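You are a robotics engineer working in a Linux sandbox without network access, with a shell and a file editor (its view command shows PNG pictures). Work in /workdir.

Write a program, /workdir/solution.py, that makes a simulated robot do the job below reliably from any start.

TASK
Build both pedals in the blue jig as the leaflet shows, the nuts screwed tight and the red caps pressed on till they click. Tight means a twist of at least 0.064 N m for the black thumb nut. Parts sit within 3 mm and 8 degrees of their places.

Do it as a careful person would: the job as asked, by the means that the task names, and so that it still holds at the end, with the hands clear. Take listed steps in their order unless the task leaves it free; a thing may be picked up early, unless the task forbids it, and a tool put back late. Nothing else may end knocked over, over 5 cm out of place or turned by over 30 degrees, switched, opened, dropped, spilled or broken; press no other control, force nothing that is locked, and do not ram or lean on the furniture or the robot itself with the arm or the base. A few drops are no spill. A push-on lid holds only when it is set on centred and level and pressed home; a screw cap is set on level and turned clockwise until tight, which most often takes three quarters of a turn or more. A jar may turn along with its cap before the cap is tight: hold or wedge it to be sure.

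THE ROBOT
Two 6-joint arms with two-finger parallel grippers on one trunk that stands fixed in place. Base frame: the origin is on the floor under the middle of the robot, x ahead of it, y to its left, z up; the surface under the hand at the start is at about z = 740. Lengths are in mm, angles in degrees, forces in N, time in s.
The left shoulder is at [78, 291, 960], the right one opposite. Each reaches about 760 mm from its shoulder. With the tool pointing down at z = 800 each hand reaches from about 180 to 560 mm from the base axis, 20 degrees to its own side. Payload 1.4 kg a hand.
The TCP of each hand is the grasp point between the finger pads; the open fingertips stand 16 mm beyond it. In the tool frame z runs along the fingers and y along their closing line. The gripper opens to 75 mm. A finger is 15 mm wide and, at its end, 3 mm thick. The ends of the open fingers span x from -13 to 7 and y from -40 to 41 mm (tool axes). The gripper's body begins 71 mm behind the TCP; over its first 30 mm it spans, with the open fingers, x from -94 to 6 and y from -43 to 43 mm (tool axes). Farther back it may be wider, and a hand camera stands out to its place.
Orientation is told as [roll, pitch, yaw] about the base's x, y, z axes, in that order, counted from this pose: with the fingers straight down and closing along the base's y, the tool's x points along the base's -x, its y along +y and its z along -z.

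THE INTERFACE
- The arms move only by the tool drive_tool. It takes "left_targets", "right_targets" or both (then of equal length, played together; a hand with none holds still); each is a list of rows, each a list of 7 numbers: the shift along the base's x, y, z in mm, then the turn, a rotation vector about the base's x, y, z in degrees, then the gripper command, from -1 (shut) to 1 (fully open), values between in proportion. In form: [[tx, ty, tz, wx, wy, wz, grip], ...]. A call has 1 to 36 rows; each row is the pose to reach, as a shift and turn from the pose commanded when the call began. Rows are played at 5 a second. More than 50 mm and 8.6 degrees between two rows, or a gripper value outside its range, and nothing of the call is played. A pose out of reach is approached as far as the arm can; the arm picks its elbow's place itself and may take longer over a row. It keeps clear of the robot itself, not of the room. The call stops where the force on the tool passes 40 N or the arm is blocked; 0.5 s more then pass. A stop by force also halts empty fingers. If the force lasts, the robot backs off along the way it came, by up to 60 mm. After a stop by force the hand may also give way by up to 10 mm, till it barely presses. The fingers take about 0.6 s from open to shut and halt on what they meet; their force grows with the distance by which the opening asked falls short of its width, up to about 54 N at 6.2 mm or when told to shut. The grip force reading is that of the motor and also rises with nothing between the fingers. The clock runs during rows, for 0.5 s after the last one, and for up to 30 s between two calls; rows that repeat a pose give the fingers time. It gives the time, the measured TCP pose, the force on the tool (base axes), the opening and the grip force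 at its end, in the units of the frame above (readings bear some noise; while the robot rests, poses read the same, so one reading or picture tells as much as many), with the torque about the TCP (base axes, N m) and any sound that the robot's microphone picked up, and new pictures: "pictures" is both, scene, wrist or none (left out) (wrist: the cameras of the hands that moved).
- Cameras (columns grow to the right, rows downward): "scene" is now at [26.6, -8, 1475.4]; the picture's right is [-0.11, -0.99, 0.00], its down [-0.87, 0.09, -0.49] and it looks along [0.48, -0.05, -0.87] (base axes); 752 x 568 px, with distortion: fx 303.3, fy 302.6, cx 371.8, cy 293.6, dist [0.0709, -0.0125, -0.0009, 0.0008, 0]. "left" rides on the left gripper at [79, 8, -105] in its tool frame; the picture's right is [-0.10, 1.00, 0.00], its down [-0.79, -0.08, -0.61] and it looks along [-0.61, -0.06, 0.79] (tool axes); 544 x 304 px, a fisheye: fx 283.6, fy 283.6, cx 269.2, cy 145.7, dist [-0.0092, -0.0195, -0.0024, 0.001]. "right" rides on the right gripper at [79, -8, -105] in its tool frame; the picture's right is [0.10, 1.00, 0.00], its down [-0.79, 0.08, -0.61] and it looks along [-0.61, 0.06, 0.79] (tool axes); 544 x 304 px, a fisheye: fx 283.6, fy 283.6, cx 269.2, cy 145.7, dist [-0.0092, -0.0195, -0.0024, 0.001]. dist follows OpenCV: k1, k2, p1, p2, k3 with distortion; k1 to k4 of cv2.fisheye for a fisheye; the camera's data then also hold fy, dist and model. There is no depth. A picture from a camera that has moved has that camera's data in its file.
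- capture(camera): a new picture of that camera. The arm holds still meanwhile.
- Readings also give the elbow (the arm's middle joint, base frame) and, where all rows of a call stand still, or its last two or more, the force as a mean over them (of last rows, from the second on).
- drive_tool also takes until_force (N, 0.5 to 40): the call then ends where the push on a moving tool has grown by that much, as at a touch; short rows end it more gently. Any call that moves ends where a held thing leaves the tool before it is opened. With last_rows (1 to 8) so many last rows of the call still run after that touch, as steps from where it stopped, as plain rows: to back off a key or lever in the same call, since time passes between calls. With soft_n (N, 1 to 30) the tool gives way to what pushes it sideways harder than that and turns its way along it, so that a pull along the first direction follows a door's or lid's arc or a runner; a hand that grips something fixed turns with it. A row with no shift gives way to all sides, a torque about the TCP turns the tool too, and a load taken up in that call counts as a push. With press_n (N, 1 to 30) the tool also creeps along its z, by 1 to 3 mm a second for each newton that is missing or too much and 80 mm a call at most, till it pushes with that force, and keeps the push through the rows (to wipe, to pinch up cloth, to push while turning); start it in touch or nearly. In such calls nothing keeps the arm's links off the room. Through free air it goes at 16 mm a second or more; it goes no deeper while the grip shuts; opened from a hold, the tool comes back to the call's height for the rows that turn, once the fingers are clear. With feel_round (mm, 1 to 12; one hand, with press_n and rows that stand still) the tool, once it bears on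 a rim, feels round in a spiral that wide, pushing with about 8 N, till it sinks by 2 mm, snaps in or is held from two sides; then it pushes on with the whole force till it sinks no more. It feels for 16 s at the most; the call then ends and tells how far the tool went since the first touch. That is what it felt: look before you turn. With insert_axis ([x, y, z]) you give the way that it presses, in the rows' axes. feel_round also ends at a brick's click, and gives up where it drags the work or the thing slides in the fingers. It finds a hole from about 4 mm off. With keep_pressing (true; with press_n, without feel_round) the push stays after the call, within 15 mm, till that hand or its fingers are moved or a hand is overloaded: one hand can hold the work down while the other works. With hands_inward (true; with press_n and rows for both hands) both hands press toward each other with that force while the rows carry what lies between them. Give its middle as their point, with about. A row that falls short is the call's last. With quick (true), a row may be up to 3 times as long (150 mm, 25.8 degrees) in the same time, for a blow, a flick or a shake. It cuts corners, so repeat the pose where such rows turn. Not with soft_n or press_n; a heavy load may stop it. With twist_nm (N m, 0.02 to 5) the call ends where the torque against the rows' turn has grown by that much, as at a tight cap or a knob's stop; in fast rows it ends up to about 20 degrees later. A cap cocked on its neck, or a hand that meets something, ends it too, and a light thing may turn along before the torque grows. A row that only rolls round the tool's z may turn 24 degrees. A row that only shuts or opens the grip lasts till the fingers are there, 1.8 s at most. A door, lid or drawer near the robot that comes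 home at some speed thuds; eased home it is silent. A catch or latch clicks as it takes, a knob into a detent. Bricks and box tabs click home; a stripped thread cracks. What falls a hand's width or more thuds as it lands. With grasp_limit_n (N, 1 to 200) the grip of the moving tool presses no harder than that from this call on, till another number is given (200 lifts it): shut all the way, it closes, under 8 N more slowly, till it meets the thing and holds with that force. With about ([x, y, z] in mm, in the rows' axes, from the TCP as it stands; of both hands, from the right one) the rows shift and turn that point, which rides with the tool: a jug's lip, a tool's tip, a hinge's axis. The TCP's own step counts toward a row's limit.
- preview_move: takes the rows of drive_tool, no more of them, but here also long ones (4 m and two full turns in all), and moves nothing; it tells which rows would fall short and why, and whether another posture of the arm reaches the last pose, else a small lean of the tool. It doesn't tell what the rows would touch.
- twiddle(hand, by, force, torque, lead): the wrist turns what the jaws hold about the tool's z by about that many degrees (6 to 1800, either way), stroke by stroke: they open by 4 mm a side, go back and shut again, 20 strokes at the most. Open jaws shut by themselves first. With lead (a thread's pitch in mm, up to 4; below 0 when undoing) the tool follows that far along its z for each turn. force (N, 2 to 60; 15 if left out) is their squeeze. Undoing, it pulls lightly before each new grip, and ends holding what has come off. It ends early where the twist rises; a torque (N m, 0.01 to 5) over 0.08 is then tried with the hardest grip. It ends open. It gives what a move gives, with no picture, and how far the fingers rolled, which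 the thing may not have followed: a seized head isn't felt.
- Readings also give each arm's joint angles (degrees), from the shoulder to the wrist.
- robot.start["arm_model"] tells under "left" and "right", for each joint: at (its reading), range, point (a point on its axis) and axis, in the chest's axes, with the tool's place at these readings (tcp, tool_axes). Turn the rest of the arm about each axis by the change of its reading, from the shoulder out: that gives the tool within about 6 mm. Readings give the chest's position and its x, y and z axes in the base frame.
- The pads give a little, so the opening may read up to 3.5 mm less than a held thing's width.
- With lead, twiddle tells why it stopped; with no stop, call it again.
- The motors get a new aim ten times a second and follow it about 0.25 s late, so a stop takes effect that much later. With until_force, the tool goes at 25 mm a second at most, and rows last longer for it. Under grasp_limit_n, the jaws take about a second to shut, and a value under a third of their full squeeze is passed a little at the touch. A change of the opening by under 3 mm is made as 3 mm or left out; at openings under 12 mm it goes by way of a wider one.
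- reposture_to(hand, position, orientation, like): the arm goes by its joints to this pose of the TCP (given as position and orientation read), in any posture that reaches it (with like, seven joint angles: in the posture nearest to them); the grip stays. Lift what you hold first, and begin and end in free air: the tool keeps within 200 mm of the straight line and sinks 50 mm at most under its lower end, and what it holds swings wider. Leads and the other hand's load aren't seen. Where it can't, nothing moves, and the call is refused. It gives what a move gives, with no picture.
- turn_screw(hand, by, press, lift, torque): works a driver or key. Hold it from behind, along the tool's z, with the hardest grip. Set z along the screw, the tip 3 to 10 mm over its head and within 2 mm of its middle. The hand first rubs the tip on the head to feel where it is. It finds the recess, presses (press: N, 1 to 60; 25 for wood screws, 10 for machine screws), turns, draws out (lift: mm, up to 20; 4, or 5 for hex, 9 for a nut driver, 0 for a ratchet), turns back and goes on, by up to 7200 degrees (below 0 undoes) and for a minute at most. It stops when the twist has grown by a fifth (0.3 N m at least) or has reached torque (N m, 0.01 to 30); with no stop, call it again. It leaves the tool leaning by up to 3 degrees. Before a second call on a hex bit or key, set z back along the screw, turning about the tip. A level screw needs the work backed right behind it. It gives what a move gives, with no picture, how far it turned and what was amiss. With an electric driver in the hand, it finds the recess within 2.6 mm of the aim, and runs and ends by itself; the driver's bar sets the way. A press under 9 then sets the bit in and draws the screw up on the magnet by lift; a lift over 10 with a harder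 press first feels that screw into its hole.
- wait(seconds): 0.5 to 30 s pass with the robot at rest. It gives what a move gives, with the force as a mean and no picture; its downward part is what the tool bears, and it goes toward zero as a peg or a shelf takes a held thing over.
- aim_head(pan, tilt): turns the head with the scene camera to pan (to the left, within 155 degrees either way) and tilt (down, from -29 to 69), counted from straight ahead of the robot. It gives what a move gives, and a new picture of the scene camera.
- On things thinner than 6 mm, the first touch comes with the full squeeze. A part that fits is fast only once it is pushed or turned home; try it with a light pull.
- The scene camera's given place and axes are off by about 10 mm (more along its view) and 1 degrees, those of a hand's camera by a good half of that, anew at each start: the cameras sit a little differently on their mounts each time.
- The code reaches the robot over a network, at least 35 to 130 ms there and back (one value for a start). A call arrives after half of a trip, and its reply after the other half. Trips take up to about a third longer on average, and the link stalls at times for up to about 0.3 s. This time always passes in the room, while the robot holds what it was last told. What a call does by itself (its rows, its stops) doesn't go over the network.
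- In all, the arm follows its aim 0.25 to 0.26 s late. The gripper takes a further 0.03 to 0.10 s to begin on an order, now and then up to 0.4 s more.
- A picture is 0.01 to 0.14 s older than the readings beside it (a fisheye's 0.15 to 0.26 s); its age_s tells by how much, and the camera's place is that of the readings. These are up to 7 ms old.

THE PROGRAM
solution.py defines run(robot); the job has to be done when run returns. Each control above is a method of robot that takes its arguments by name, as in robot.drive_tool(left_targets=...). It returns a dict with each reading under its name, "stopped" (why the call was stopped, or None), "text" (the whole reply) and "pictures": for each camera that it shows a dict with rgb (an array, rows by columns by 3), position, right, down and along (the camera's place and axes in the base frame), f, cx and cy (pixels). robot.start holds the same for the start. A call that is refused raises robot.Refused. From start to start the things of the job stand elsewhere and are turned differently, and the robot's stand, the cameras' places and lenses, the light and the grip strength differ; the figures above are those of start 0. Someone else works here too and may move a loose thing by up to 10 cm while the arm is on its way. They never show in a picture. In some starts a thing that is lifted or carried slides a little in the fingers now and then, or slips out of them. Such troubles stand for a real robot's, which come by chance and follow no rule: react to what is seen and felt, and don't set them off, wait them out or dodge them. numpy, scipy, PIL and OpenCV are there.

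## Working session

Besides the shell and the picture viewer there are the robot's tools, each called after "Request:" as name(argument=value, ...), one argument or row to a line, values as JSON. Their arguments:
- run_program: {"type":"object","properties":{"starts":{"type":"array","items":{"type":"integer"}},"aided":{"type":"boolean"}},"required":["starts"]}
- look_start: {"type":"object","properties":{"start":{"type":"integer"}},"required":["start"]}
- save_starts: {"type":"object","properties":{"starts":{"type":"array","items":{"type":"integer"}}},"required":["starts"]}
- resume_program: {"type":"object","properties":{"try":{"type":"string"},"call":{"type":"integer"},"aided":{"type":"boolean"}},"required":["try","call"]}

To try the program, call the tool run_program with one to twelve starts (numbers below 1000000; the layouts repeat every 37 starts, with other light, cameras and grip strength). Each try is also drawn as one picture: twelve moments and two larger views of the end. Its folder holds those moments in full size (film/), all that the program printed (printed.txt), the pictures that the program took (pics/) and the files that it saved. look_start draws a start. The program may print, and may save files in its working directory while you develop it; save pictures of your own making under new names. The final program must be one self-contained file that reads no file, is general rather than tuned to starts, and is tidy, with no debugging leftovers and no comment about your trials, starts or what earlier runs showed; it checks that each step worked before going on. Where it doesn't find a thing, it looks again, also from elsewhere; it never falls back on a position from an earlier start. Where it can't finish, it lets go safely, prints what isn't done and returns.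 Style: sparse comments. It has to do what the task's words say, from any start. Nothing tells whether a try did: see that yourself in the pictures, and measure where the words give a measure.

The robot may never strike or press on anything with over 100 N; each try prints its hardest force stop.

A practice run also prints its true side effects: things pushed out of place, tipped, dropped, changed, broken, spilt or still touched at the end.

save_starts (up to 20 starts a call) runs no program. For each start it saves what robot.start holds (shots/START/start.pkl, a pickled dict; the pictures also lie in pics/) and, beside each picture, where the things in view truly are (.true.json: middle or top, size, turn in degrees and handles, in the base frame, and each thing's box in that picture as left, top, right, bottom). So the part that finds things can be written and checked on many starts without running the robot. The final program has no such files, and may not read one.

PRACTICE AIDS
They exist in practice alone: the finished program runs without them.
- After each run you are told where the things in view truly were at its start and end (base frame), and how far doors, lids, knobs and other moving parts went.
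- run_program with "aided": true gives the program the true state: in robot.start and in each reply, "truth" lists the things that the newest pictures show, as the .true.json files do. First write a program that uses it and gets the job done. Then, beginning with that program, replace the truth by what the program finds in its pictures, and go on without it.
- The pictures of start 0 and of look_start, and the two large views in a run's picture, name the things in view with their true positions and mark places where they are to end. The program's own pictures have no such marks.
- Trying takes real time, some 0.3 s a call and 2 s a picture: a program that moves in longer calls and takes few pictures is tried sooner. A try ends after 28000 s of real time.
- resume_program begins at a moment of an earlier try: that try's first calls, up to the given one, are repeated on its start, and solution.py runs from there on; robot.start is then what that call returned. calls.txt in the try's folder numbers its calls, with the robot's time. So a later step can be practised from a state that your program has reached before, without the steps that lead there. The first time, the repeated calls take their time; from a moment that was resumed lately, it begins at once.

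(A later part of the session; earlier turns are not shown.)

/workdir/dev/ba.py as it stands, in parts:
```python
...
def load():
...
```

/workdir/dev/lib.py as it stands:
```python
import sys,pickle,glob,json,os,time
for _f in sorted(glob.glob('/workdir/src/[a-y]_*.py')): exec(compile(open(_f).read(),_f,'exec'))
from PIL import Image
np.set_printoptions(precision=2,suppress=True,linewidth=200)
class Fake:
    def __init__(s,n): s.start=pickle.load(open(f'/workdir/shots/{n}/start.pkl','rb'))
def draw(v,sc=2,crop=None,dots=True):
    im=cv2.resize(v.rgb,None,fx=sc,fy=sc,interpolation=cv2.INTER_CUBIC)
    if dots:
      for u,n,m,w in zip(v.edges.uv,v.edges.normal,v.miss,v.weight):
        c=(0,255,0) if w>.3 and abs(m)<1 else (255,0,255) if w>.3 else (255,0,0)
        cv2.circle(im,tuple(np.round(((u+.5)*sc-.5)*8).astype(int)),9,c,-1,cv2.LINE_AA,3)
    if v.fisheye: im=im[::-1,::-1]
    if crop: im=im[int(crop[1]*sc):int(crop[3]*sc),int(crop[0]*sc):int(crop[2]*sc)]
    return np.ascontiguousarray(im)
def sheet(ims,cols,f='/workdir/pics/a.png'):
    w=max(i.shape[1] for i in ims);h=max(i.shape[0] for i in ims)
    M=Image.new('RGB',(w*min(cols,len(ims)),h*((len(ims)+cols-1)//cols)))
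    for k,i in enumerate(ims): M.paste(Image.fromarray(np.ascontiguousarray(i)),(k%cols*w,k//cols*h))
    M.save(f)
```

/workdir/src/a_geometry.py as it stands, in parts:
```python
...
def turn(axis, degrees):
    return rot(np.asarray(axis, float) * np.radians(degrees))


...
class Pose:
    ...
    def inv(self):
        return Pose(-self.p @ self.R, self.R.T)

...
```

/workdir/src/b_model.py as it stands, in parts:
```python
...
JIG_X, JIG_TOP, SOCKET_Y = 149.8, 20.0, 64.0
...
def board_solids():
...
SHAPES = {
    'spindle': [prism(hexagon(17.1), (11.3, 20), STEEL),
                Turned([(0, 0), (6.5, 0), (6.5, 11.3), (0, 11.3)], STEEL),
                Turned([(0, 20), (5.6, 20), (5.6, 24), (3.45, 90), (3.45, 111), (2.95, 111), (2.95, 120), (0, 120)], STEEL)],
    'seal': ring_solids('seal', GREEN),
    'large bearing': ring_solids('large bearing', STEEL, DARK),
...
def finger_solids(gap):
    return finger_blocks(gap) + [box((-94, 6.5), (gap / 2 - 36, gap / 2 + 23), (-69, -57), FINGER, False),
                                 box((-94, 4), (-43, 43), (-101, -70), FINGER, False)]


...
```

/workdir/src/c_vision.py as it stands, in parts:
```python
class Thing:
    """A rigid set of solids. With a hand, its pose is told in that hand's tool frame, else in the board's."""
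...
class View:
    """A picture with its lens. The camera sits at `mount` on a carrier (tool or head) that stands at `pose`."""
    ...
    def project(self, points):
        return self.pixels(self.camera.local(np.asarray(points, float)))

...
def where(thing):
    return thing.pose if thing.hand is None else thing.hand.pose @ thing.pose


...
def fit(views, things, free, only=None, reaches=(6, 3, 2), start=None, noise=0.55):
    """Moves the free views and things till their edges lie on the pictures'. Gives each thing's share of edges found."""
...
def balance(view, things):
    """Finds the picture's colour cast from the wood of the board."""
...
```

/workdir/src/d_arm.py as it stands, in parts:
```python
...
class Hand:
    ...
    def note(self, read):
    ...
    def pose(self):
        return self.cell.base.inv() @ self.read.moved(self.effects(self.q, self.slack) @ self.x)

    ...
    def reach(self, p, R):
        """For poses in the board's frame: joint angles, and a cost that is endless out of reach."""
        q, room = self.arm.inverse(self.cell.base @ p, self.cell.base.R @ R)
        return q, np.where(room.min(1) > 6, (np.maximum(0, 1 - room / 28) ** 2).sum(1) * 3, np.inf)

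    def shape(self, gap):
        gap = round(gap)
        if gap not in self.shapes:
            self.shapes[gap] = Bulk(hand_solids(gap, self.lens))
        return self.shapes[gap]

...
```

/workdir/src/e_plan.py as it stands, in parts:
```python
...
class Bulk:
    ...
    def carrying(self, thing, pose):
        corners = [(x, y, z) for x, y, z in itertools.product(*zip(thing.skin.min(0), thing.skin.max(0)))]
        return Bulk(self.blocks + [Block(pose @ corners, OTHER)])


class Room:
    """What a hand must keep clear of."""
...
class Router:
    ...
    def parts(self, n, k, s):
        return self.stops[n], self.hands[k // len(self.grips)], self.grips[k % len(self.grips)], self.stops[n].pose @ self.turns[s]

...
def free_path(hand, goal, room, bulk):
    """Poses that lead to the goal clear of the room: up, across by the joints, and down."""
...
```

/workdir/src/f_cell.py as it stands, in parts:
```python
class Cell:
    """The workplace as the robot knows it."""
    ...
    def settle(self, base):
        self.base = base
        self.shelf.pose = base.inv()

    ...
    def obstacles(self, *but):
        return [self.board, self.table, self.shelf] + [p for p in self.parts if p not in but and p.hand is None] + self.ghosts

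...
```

View /workdir/runs/008_start0/film.png

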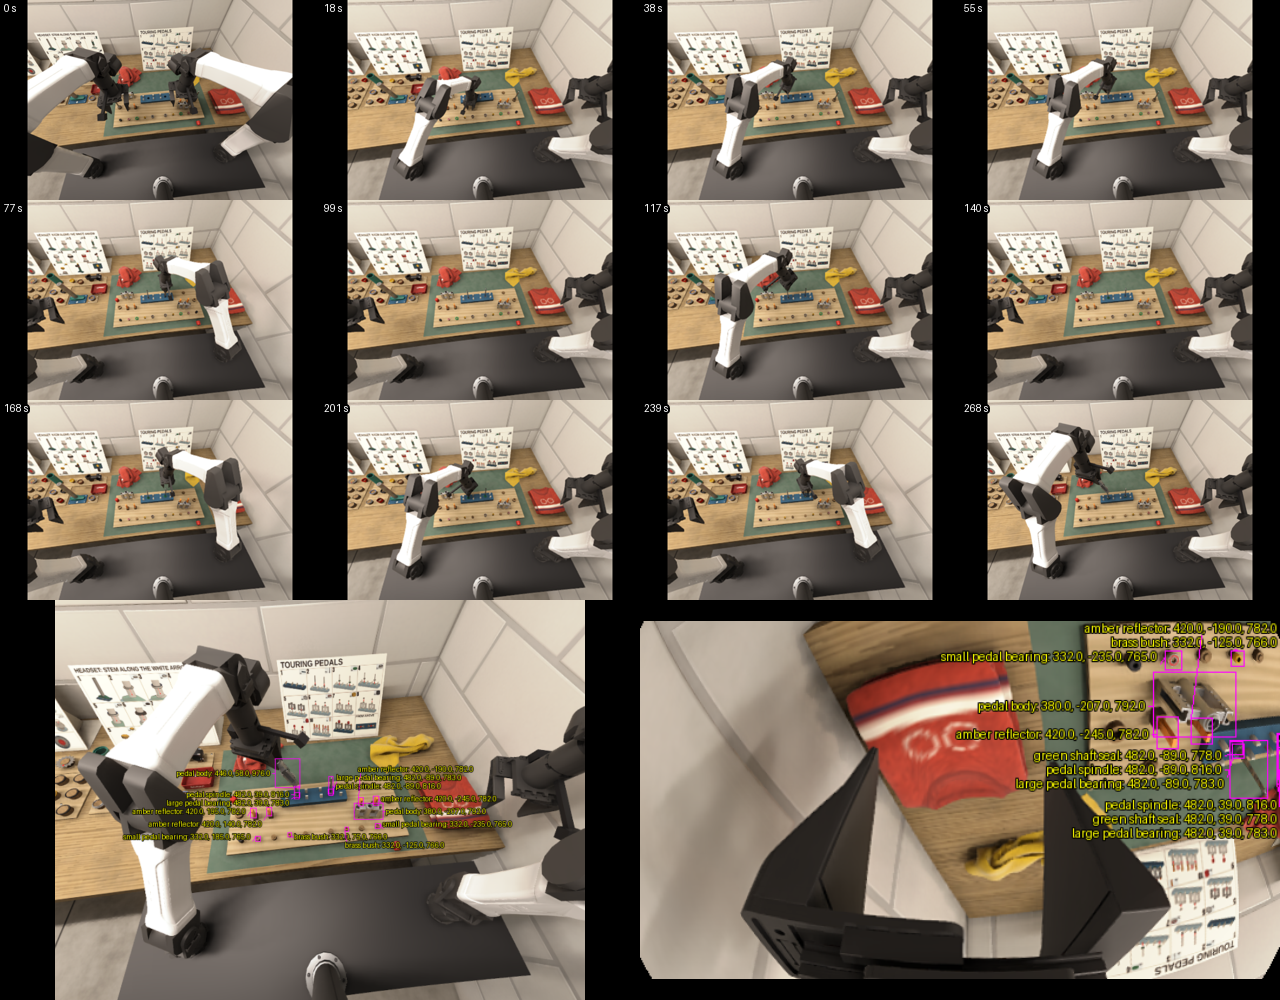

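```bash
cd /workdir; grep -n "^body\|^seal\|^large\|^spindle" runs/008_start0/printed.txt; cat > t1.py <<'E'
exec(open('dev/lib.py').read())
def hd(R): return round(np.degrees(np.arctan2(-R[0,1],R[1,1]))),round(np.degrees(np.arctan2(-R[2,0],-R[2,2])))
r=pickle.load(open('runs/008_start0/look_097.pkl','rb'))
c=Cell(Fake(0)); c.settle(Pose(*r['base']))
c.parts=[]
L=c.hands[0]; L.note(Pose(*r['read']))
for k,p,R,inh,*_ in r['parts']:
    t=Thing(k,SHAPES[k],Pose(p,R)); c.parts.append(t)
    if inh: t.hand=L; L.load=t; b=t
print(np.degrees(L.q),hd(L.pose.R),L.pose.p, where(b).p, where(b).yaw)
print(np.degrees(L.arm.range))
for yaw in (0,180):
    g=Pose((JIG_X,64,26+108),turn(Z,yaw))@b.pose.inv()
    q,cost=L.reach(g.p[None],g.R[None]); print(yaw,np.degrees(q),cost,hd(g.R),g.p)
    try:
      for p in free_path(L,g,Room(c.obstacles()),L.shape(25).carrying(b,b.pose)): print(p.p,hd(p.R),np.degrees(L.reach(p.p[None],p.R[None])[0]))
    except Exception as e: print(e)
E
OMP_NUM_THREADS=1 python3 t1.py
```

```text
20:spindle 1 left (30, 15) (-30, 15) 0 [0.0 0.0 60.0]
54:spindle -1 right (0, 15) (0, 15) 0 [0.0 0.0 60.0]
84:seal 1 left (45, 20) (-60, 20) 36.0 [0.0 0.0 2.0]
112:seal -1 right (-15, 20) (0, 20) 36.0 [0.0 0.0 2.0]
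136:large bearing 1 left (-45, 20) (-60, 20) 32.0 [0.0 0.0 3.5]
164:large bearing -1 right (45, 15) (15, 15) 32.0 [0.0 0.0 3.5]
188:body 1 left (-45, 25) (-45, 25) 0 [0.0 0.0 71.0]
[ 12.51  34.2   87.63  36.01  77.95 -33.59] (-48, 25) [179.41 212.42 110.4 ] [183.76 213.75  32.87] -0.1541723800160475
[[-148.  173.]
 [ -88.  118.]
 [   2.  175.]
 [ -88.   88.]
 [   2.  178.]
 [-118.  118.]]
0 [[ 30.42  37.67  59.07  58.66  82.28 -15.67]] [0.] (-48, 26) [147.77  66.18 211.6 ]
[186.54 192.06 168.21] (-48, 30) [[ 14.88  28.89  84.06  38.85  78.49 -31.35]]
[185.46 173.16 220.36] (-47, 34) [[ 17.1   24.46  80.49  41.68  79.03 -29.11]]
[179.21 155.65 259.87] (-47, 37) [[ 19.32  21.64  76.92  44.51  79.57 -26.87]]
[171.68 138.59 282.35] (-47, 39) [[ 21.54  20.93  73.35  47.34  80.11 -24.63]]
[165.4  121.   286.31] (-47, 38) [[ 23.76  22.51  69.78  50.17  80.65 -22.39]]
[160.52 102.55 272.99] (-47, 35) [[ 25.98  26.19  66.21  53.    81.19 -20.15]]
[155.33  83.91 246.11] (-48, 31) [[ 28.2   31.49  62.64  55.83  81.74 -17.91]]
[147.77  66.18 211.6 ] (-48, 26) [[ 30.42  37.67  59.07  58.66  82.28 -15.67]]
180 [[ 32.9   66.11  13.77 125.    96.68 166.59]] [inf] (132, 26) [151.83  61.82 211.6 ]
[176.1  203.54 126.37] (-41, 25) [[ 13.45  33.61  84.73  39.51  78.68 -25.74]]
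[172.29 194.41 142.58] (-35, 24) [[ 14.24  33.04  81.84  42.99  79.41 -17.89]]
[168.05 185.15 158.75] (-28, 23) [[ 15.04  32.54  78.94  46.48  80.15 -10.04]]
[163.44 175.87 174.6 ] (-21, 22) [[15.83 32.11 76.05 49.97 80.88 -2.19]]
[158.57 166.66 189.89] (-14, 21) [[16.62 31.79 73.15 53.46 81.62  5.66]]
[153.57 157.62 204.36] (-7, 19) [[17.42 31.6  70.25 56.95 82.35 13.51]]
[148.55 148.81 217.79] (0, 17) [[18.21 31.57 67.36 60.44 83.09 21.36]]
[143.66 140.33 229.98] (7, 15) [[19.   31.71 64.46 63.93 83.82 29.21]]
[139.   132.22 240.72] (15, 12) [[19.8  32.03 61.56 67.42 84.56 37.06]]
[134.69 124.54 249.87] (22, 10) [[20.59 32.57 58.67 70.91 85.29 44.91]]
[130.8  117.35 257.27] (30, 7) [[21.39 33.31 55.77 74.4  86.03 52.76]]
[127.4  110.69 262.83] (37, 5) [[22.18 34.28 52.87 77.89 86.76 60.61]]
[124.5  104.61 266.44] (45, 3) [[22.97 35.47 49.98 81.38 87.5  68.46]]
[122.07  99.17 268.07] (52, 1) [[23.77 36.89 47.08 84.87 88.23 76.31]]
[120.07  94.41 267.71] (60, 0) [[24.56 38.54 44.19 88.36 88.97 84.16]]
[118.39  90.4  265.38] (67, -1) [[25.35 40.41 41.29 91.85 89.7  92.01]]
[116.92  87.19 261.16] (74, 0) [[26.15 42.48 38.39 95.34 90.44 99.86]]
[115.52  84.86 255.2 ] (81, 1) [[ 26.94  44.75  35.5   98.83  91.17 107.71]]
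[114.03  83.46 247.67] (88, 3) [[ 27.73  47.2   32.6  102.32  91.91 115.56]]
[112.3   83.06 238.81] (95, 5) [[ 28.53  49.82  29.71 105.81  92.64 123.41]]
[110.2   83.69 228.91] (102, 8) [[ 29.32  52.58  26.81 109.3   93.38 131.26]]
[107.6   85.39 218.3 ] (109, 12) [[ 30.12  55.45  23.92 112.79  94.11 139.11]]
[104.41  88.15 207.34] (116, 16) [[ 30.91  58.43  21.02 116.27  94.85 146.96]]
[100.59  91.95 196.42] (123, 20) [[ 31.7   61.47  18.13 119.76  95.58 154.81]]
[151.83  61.82 211.6 ] (132, 26) [[ 32.9   66.11  13.77 125.    96.68 166.59]]
```

```bash
cd /workdir; sed -n 20,53p runs/008_start0/printed.txt | cut -c1-200; cat >> dev/lib.py <<'E'
def hd(R): return round(np.degrees(np.arctan2(-R[0,1],R[1,1]))),round(np.degrees(np.arctan2(-R[2,0],-R[2,2])))
def f1(v): return '['+' '.join('%.1f'%a for a in np.ravel(v))+']'
def f6(e): return f1(e[:3])+f1(np.degrees(e[3:]))
class FH:
    pass
def rundir(n): return sorted(glob.glob('/workdir/runs/%03d_*'%n))[0] if isinstance(n,int) else '/workdir/runs/'+n
def load(run,n):
    """-> view, things (board first), record"""
    r=pickle.load(open(rundir(run)+'/look_%03d.pkl'%n,'rb'))
    f,c,d,fe=r['lens']; h=FH(); h.pose=Pose(*r['pose'])
    rgb=r['rgb'] if 'rgb' in r else cv2.imdecode(r['png'],1)
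    v=View(dict(rgb=rgb,f=f[0],fy=f[1],cx=c[0],cy=c[1],dist=d,model='fisheye' if fe else ''),h.pose,Pose(*r['mount']),r['cov'],h)
    fg=Thing('fingers',finger_solids(r['gap'])); fg.hand=h; fg.trusted=False; v.riders=[fg]
    T=[Thing('board',board_solids())]
    for k,p,R,inh,tr,free,cov,p0,R0 in r['parts']:
        t=Thing(k,SHAPES[k],Pose(p,R),cov); t.hand=h if inh else None; t.trusted=tr; t.free=free; t.before=Pose(p0,R0) if free else None; T.append(t)
    T[0].free=False
    return v,T,r
def zoom(v,pt,half=45,sc=5,dots=True):
    u=v.project(pt); x,y=(v.size-1-u) if v.fisheye else u
    x=np.clip(x,half,v.size[0]-half); y=np.clip(y,half,v.size[1]-half)
    return draw(v,sc,(int(x-half),int(y-half),int(x+half),int(y+half)),dots)
E
cat > t1.py <<'E'
exec(open('dev/lib.py').read())
ims=[]
for n in (10,15,19,22):
    v,T,r=load(8,n); balance(v,T); fit([v],T,[v],reaches=(2,))
    ims+= [draw(v,3,(170,20,380,304),False)]
sheet(ims,4)
E
OMP_NUM_THREADS=1 python3 t1.py
```

```text
spindle 1 left (30, 15) (-30, 15) 0 [0.0 0.0 60.0]
  #9 l 622 0.67 e[3.0 -1.5 1.3][-0.8 0.0 0.0] | spindle 132 0.62 d[0.2 0.0 -0.1][0.2 -0.5 -0.1]
  #10 l 740 0.58 e[0.1 -1.1 -0.0][-0.1 0.0 -0.2] | spindle 175 0.32 d[-0.2 0.6 -0.0][1.8 1.0 0.0]
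  at grasp [-0.5 -0.3 1.1][-2.0 -1.0 -0.2]
  #11 l 730 0.59 e[0.0 -0.3 -0.1][-0.1 -0.0 -0.0] | spindle 168 0.36 d[-0.1 0.2 0.0][0.3 0.2 0.1]
  at grasp [-0.5 0.3 -0.6][-0.1 -0.3 -0.5]
  shut gap 7.9 F[0.5 -0.1 0.5] lag[-0.2 0.4 -0.3]  30.4
  #12 l 690 0.66 e[-0.1 -0.1 -0.1][0.1 0.0 -0.0] | spindle 113 0.62 d[0.5 -0.9 0.0][-1.9 -0.7 -0.0]
  lifted gap 7.9 F[2.2 -0.9 -0.7] lag[-0.1 0.5 -1.8] 
  #13 l 617 0.67 e[-0.3 -0.2 -0.2][-0.1 0.1 0.0] | spindle 120 0.65 d[0.5 -0.0 -0.3][0.3 0.5 0.3]
  #14 l 911 0.72 e[-0.3 0.3 -0.4][0.2 -0.2 -0.1] | spindle 116 0.48 d[-0.4 0.1 0.2][-0.3 -0.6 0.1]
  #15 l 953 0.70 e[0.0 -0.0 0.2][0.0 -0.1 -0.0] | spindle 118 0.54 d[0.4 -0.1 -0.0][-0.0 0.3 -0.1]
  z 23 err [-0.6 0.3 0.8][0.3 -0.1 0.2] gap 7.9 F[-1.0 0.3 0.2] lag[-0.8 0.0 0.7] 
  #16 l 943 0.69 e[0.2 0.2 0.0][-0.0 -0.0 0.0] | spindle 116 0.48 d[-0.2 0.0 0.2][-0.1 -0.3 -0.1]
  z 23 err [0.5 -0.1 -0.4][-0.1 -0.0 0.0] gap 7.9 F[-3.5 2.0 -0.8] lag[0.4 -0.1 -0.4] 
  #17 l 948 0.70 e[0.3 0.5 -0.2][-0.0 -0.0 0.1] | spindle 117 0.53 d[0.0 -0.0 0.0][0.1 0.0 -0.1]
  z 23 err [0.2 0.0 -0.6][-0.1 0.1 0.0] gap 7.9 F[-1.3 2.1 -0.8] lag[0.4 0.3 -0.4] 
  #18 l 950 0.65 e[0.1 -0.0 -0.2][-0.0 -0.1 -0.0] | spindle 106 0.37 d[0.1 0.2 -0.1][-0.2 0.0 -0.1]
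  z 14 err [-0.9 0.9 0.3][0.1 0.2 0.2] gap 7.9 F[0.0 -0.5 -0.1] lag[-0.5 1.3 0.3] 
  #19 l 940 0.64 e[-0.1 0.1 -0.6][-0.0 -0.0 0.0] | spindle 108 0.38 d[0.0 -0.0 0.0][0.0 0.0 -0.1]
  z 14 err [-0.3 -0.2 -0.3][-0.0 -0.0 0.0] gap 7.9 F[1.9 -0.8 0.0] lag[-0.2 -0.2 0.2] 
  #20 l 921 0.63 e[-0.3 -0.3 0.4][-0.0 -0.0 -0.1] | spindle 114 0.27 d[-0.3 0.2 0.1][-0.2 -0.3 -0.0]
  z 9 err [0.6 -0.8 0.6][-0.1 -0.4 -0.0] gap 7.9 F[-2.0 0.6 0.9] lag[0.5 -0.2 0.2] 
  #21 l 927 0.63 e[0.0 -0.2 0.1][0.1 -0.1 -0.0] | spindle 113 0.24 d[-0.3 -0.0 0.1][0.0 -0.3 -0.1]
  z 9 err [0.5 -1.2 -0.1][-0.2 -0.3 0.0] gap 7.9 F[-3.8 2.6 -0.6] lag[-0.1 -1.2 -0.3] 
  #22 l 891 0.63 e[-0.1 -0.1 -0.5][-0.0 0.0 -0.0] | spindle 103 0.21 d[-0.2 0.1 0.1][-0.0 -0.1 0.0]
  z 5 err [0.4 -0.7 -0.9][-0.1 -0.3 -0.0] gap 7.9 F[1.8 -1.8 -0.6] lag[-0.0 -0.7 -0.4] 
  #23 l 888 0.62 e[0.2 0.2 0.5][0.1 -0.0 0.0] | spindle 101 0.19 d[-0.0 -0.1 0.1][0.1 -0.0 -0.1]
  z 0 err [0.6 -0.8 1.2][-0.3 -0.3 0.0] gap 7.9 F[-0.1 0.0 0.9] lag[0.0 -0.6 0.8] 
  open gap 18.0 F[1.1 -1.2 -0.8] lag[0.6 -0.4 -0.2] 
  #24 l 922 0.62 e[0.1 -0.1 -0.3][-0.0 -0.0 -0.0] | spindle 155 0.35 d[0.1 -0.1 1.5][0.1 0.2 0.1]
  lies [149.9 63.9 3.5] [0.0 0.3 -59.9]
  #25 l 944 0.71 e[-0.2 0.1 -0.7][0.1 0.1 0.0] | spindle 123 0.49 d[-0.0 -0.0 0.2][-0.0 0.0 -0.0]
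  lies [149.9 63.8 3.7] [-0.1 0.3 -59.9]
```

View /workdir/pics/a.png

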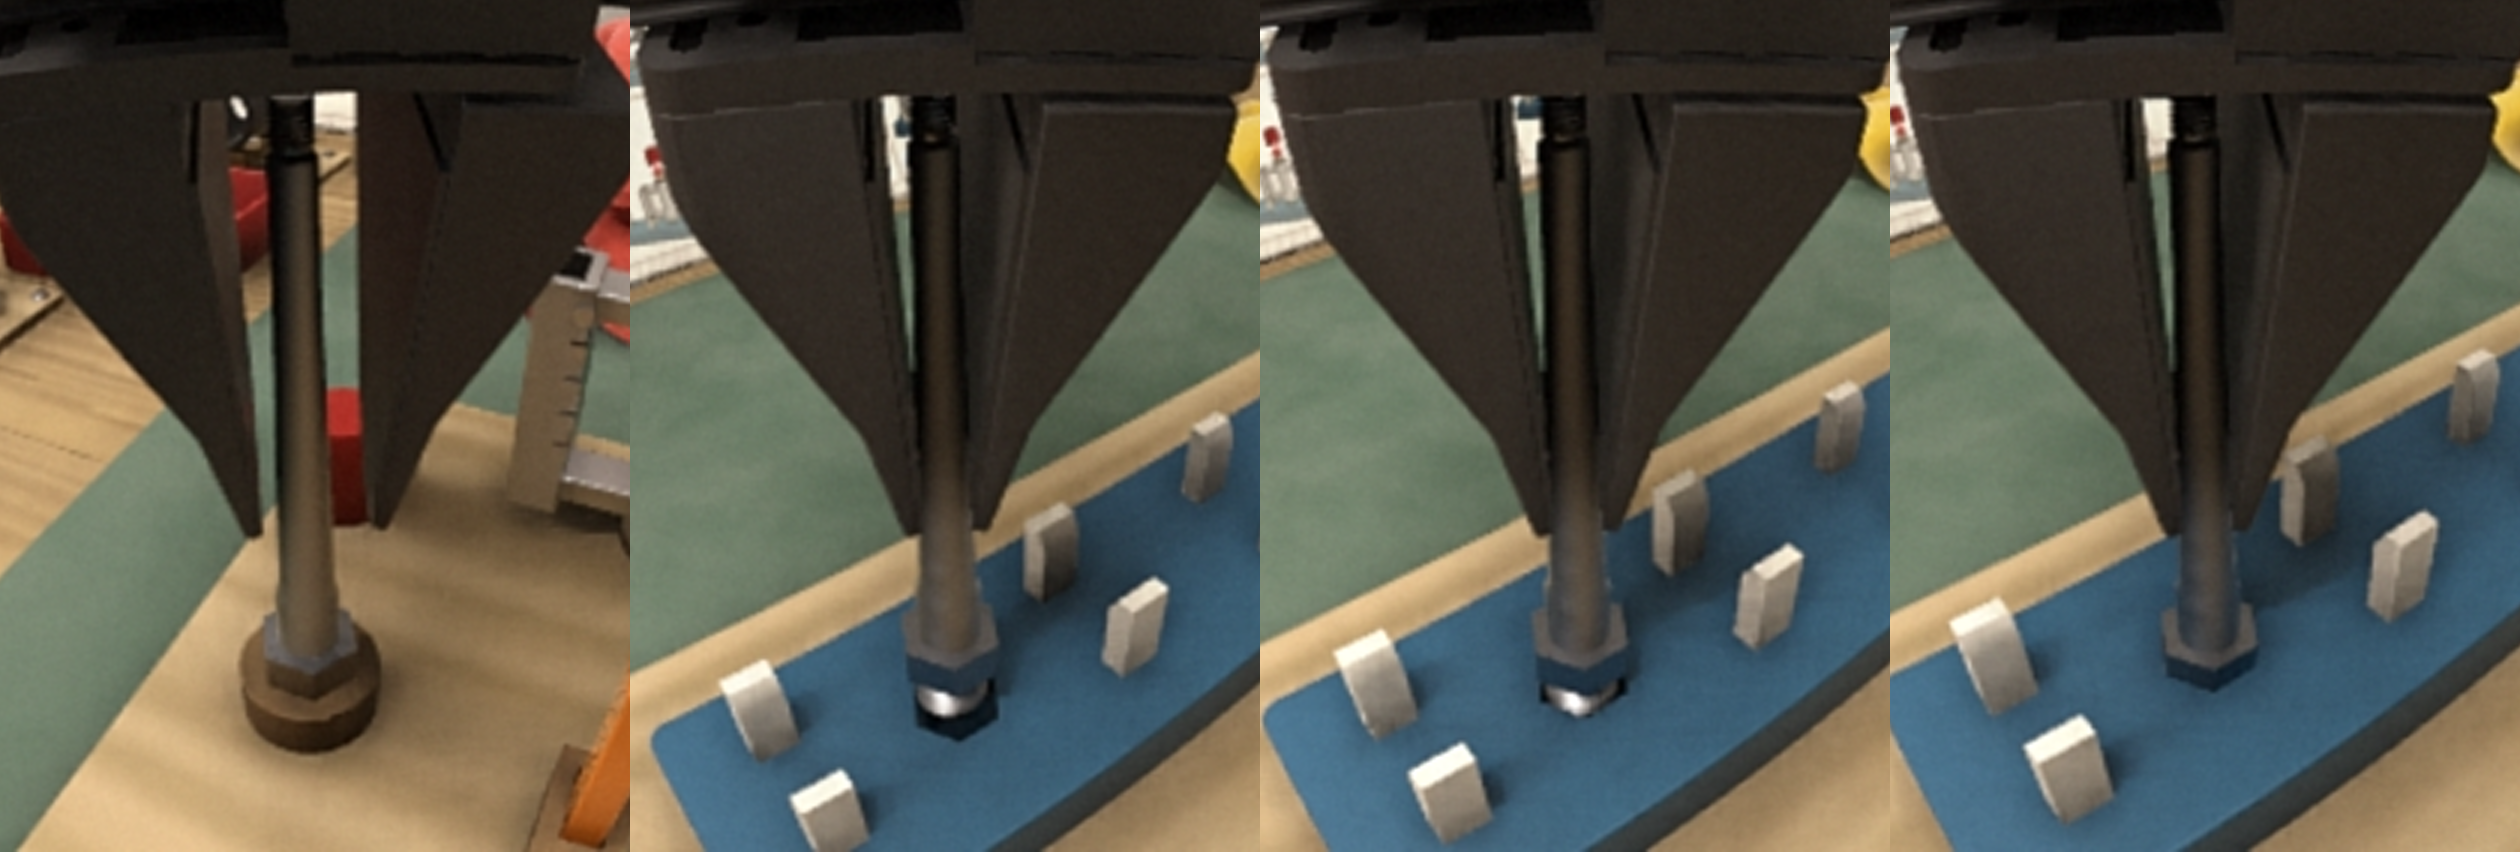

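```bash
cd /workdir; ls pics | head -50; sed -n 84,111p runs/008_start0/printed.txt | cut -c1-200;  cat > t1.py <<'E'
exec(open('dev/lib.py').read())
ims=[]
for n in (40,42,43,44,45,47,68,70,71,72,73,75):
    v,T,r=load(8,n); balance(v,T); fit([v],T,[v],reaches=(2,))
    ims+= [draw(v,2.5,(200,30,360,280),False)]
sheet(ims,6)
E
OMP_NUM_THREADS=1 python3 t1.py
```

```text
a.png
b.png
board0.png
bodies.png
leaf0.png
seal 1 left (45, 20) (-60, 20) 36.0 [0.0 0.0 2.0]
  #41 l 674 0.79 e[-0.3 0.2 -0.3][0.2 -0.1 -0.2] | seal 72 0.76 d[0.1 0.0 0.0][-0.3 0.4 0.0]
  #42 l 707 0.78 e[0.6 0.9 0.6][-0.1 -0.1 0.1] | seal 71 0.58 d[0.0 0.0 0.0][-0.0 0.0 0.0]
  at grasp [1.5 0.5 0.9][0.4 -0.3 0.0]
  #43 l 704 0.78 e[0.1 0.5 -0.2][0.0 -0.0 0.1] | seal 71 0.57 d[0.0 -0.0 0.0][-0.1 0.3 -0.0]
  at grasp [0.4 -0.3 0.2][0.0 -0.2 -0.1]
  shut gap 22.3 F[-0.3 0.1 -0.4] lag[-0.0 -0.5 0.1]  10.9
  #44 l 709 0.74 e[0.1 0.3 -0.1][-0.0 0.0 0.1] | seal 56 0.28 d[0.3 0.5 0.3][-0.3 0.1 0.0]
  lifted gap 22.3 F[-1.2 -0.5 -1.5] lag[-1.1 0.1 -0.8] 
  #45 l 685 0.75 e[0.1 0.2 -0.4][0.1 0.1 0.0] | seal 59 0.30 d[-0.3 0.1 -0.2][0.3 -0.8 -0.1]
  #46 l 770 0.71 e[-0.4 -0.3 0.3][-0.0 0.1 0.0] | seal 58 0.57 d[-0.1 -0.1 0.1][0.7 -0.3 -0.3] | spindle 97 0.71 d[0.0 -0.2 -0.0][-1.2 -0.7 0.0]
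  #47 l 775 0.64 e[-0.2 0.2 -0.3][0.0 0.1 -0.0] | seal 57 0.62 d[-0.0 -0.1 0.0][0.3 0.2 -0.1] | spindle 101 0.49 d[0.0 0.0 -0.0][-0.0 0.0 0.0]
  z 104 err [-2.1 0.4 -1.9][0.1 -0.1 -44.9] gap 22.3 F[2.9 -2.4 0.0] lag[-1.8 0.3 -1.5] 
  #48 l 779 0.70 e[0.0 0.1 -0.1][0.0 0.1 0.1] | seal 59 0.64 d[-0.0 -0.0 0.1][0.4 -0.2 -0.1] | spindle 97 0.66 d[-0.0 -0.0 -0.0][-0.1 -0.1 0.0]
  z 104 err [1.5 -0.7 0.6][-0.1 -0.9 -45.3] gap 22.3 F[6.6 -4.9 -0.4] lag[1.1 -0.4 0.7] 
  #49 l 779 0.66 e[0.3 0.5 -0.3][-0.0 0.0 0.1] | seal 58 0.58 d[-0.0 -0.0 0.0][0.3 0.0 -0.1] | spindle 102 0.55 d[-0.0 -0.0 0.0][-0.0 -0.0 -0.0]
  z 104 err [0.2 0.7 -0.8][0.3 -0.6 -45.2] gap 22.3 F[4.8 -3.0 0.9] lag[-0.1 0.3 -0.5] 
  #50 l 758 0.63 e[-0.0 -0.0 1.0][-0.1 0.0 -0.1] | seal 49 0.48 d[0.0 -0.0 0.0][0.2 -0.3 -0.1] | spindle 105 0.48 d[-0.1 0.1 0.0][0.8 0.5 -0.0]
  z 90 err [-0.4 1.0 2.7][-1.0 -1.3 -45.3] gap 22.3 F[0.1 0.6 0.8] lag[0.5 -0.1 1.8] 
  #51 l 801 0.58 e[-0.2 -0.3 -0.1][0.0 0.0 -0.1] | seal 48 0.36 d[-0.0 -0.0 0.0][0.1 0.0 -0.0] | spindle 112 0.31 d[0.1 0.0 0.0][-0.1 -0.2 0.0]
  z 60 err [-0.2 0.3 0.6][0.1 -0.3 -45.1] gap 22.3 F[1.9 -0.4 0.0] lag[-0.3 0.8 0.7] 
  #52 l 793 0.59 e[-0.1 -0.6 -0.0][-0.1 -0.1 -0.1] | seal 44 0.35 d[0.0 -0.0 -0.0][-0.1 0.5 0.0] | spindle 99 0.22 d[0.1 0.0 0.0][-0.0 -0.1 0.1]
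  z 36.0 err [0.3 0.0 1.2][0.5 -0.0 -45.1] gap 22.3 F[0.1 0.0 0.6] lag[0.6 1.1 1.2] 
  open gap 32.4 F[0.4 -0.1 0.2] lag[0.5 1.1 1.1] 
  #53 l 765 0.63 e[-0.1 -0.0 -0.1][0.0 -0.0 -0.0] | seal 51 0.73 d[0.1 -0.1 1.1][0.4 0.1 0.0] | spindle 79 0.38 d[0.0 -0.0 0.0][-0.1 -0.0 0.0]
  lies [149.9 63.8 23.1] [-0.0 -0.3 -60.0]
  #54 l 707 0.68 e[-0.6 1.0 -1.9][0.2 0.3 0.1] | seal 19 0.68 d[-0.1 -0.0 0.2][-0.0 -0.0 0.0] | spindle 87 0.67 d[-0.1 -0.0 0.0][0.1 0.2 -0.0]
  lies [149.8 63.8 23.3] [-0.0 -0.3 -60.0]
```

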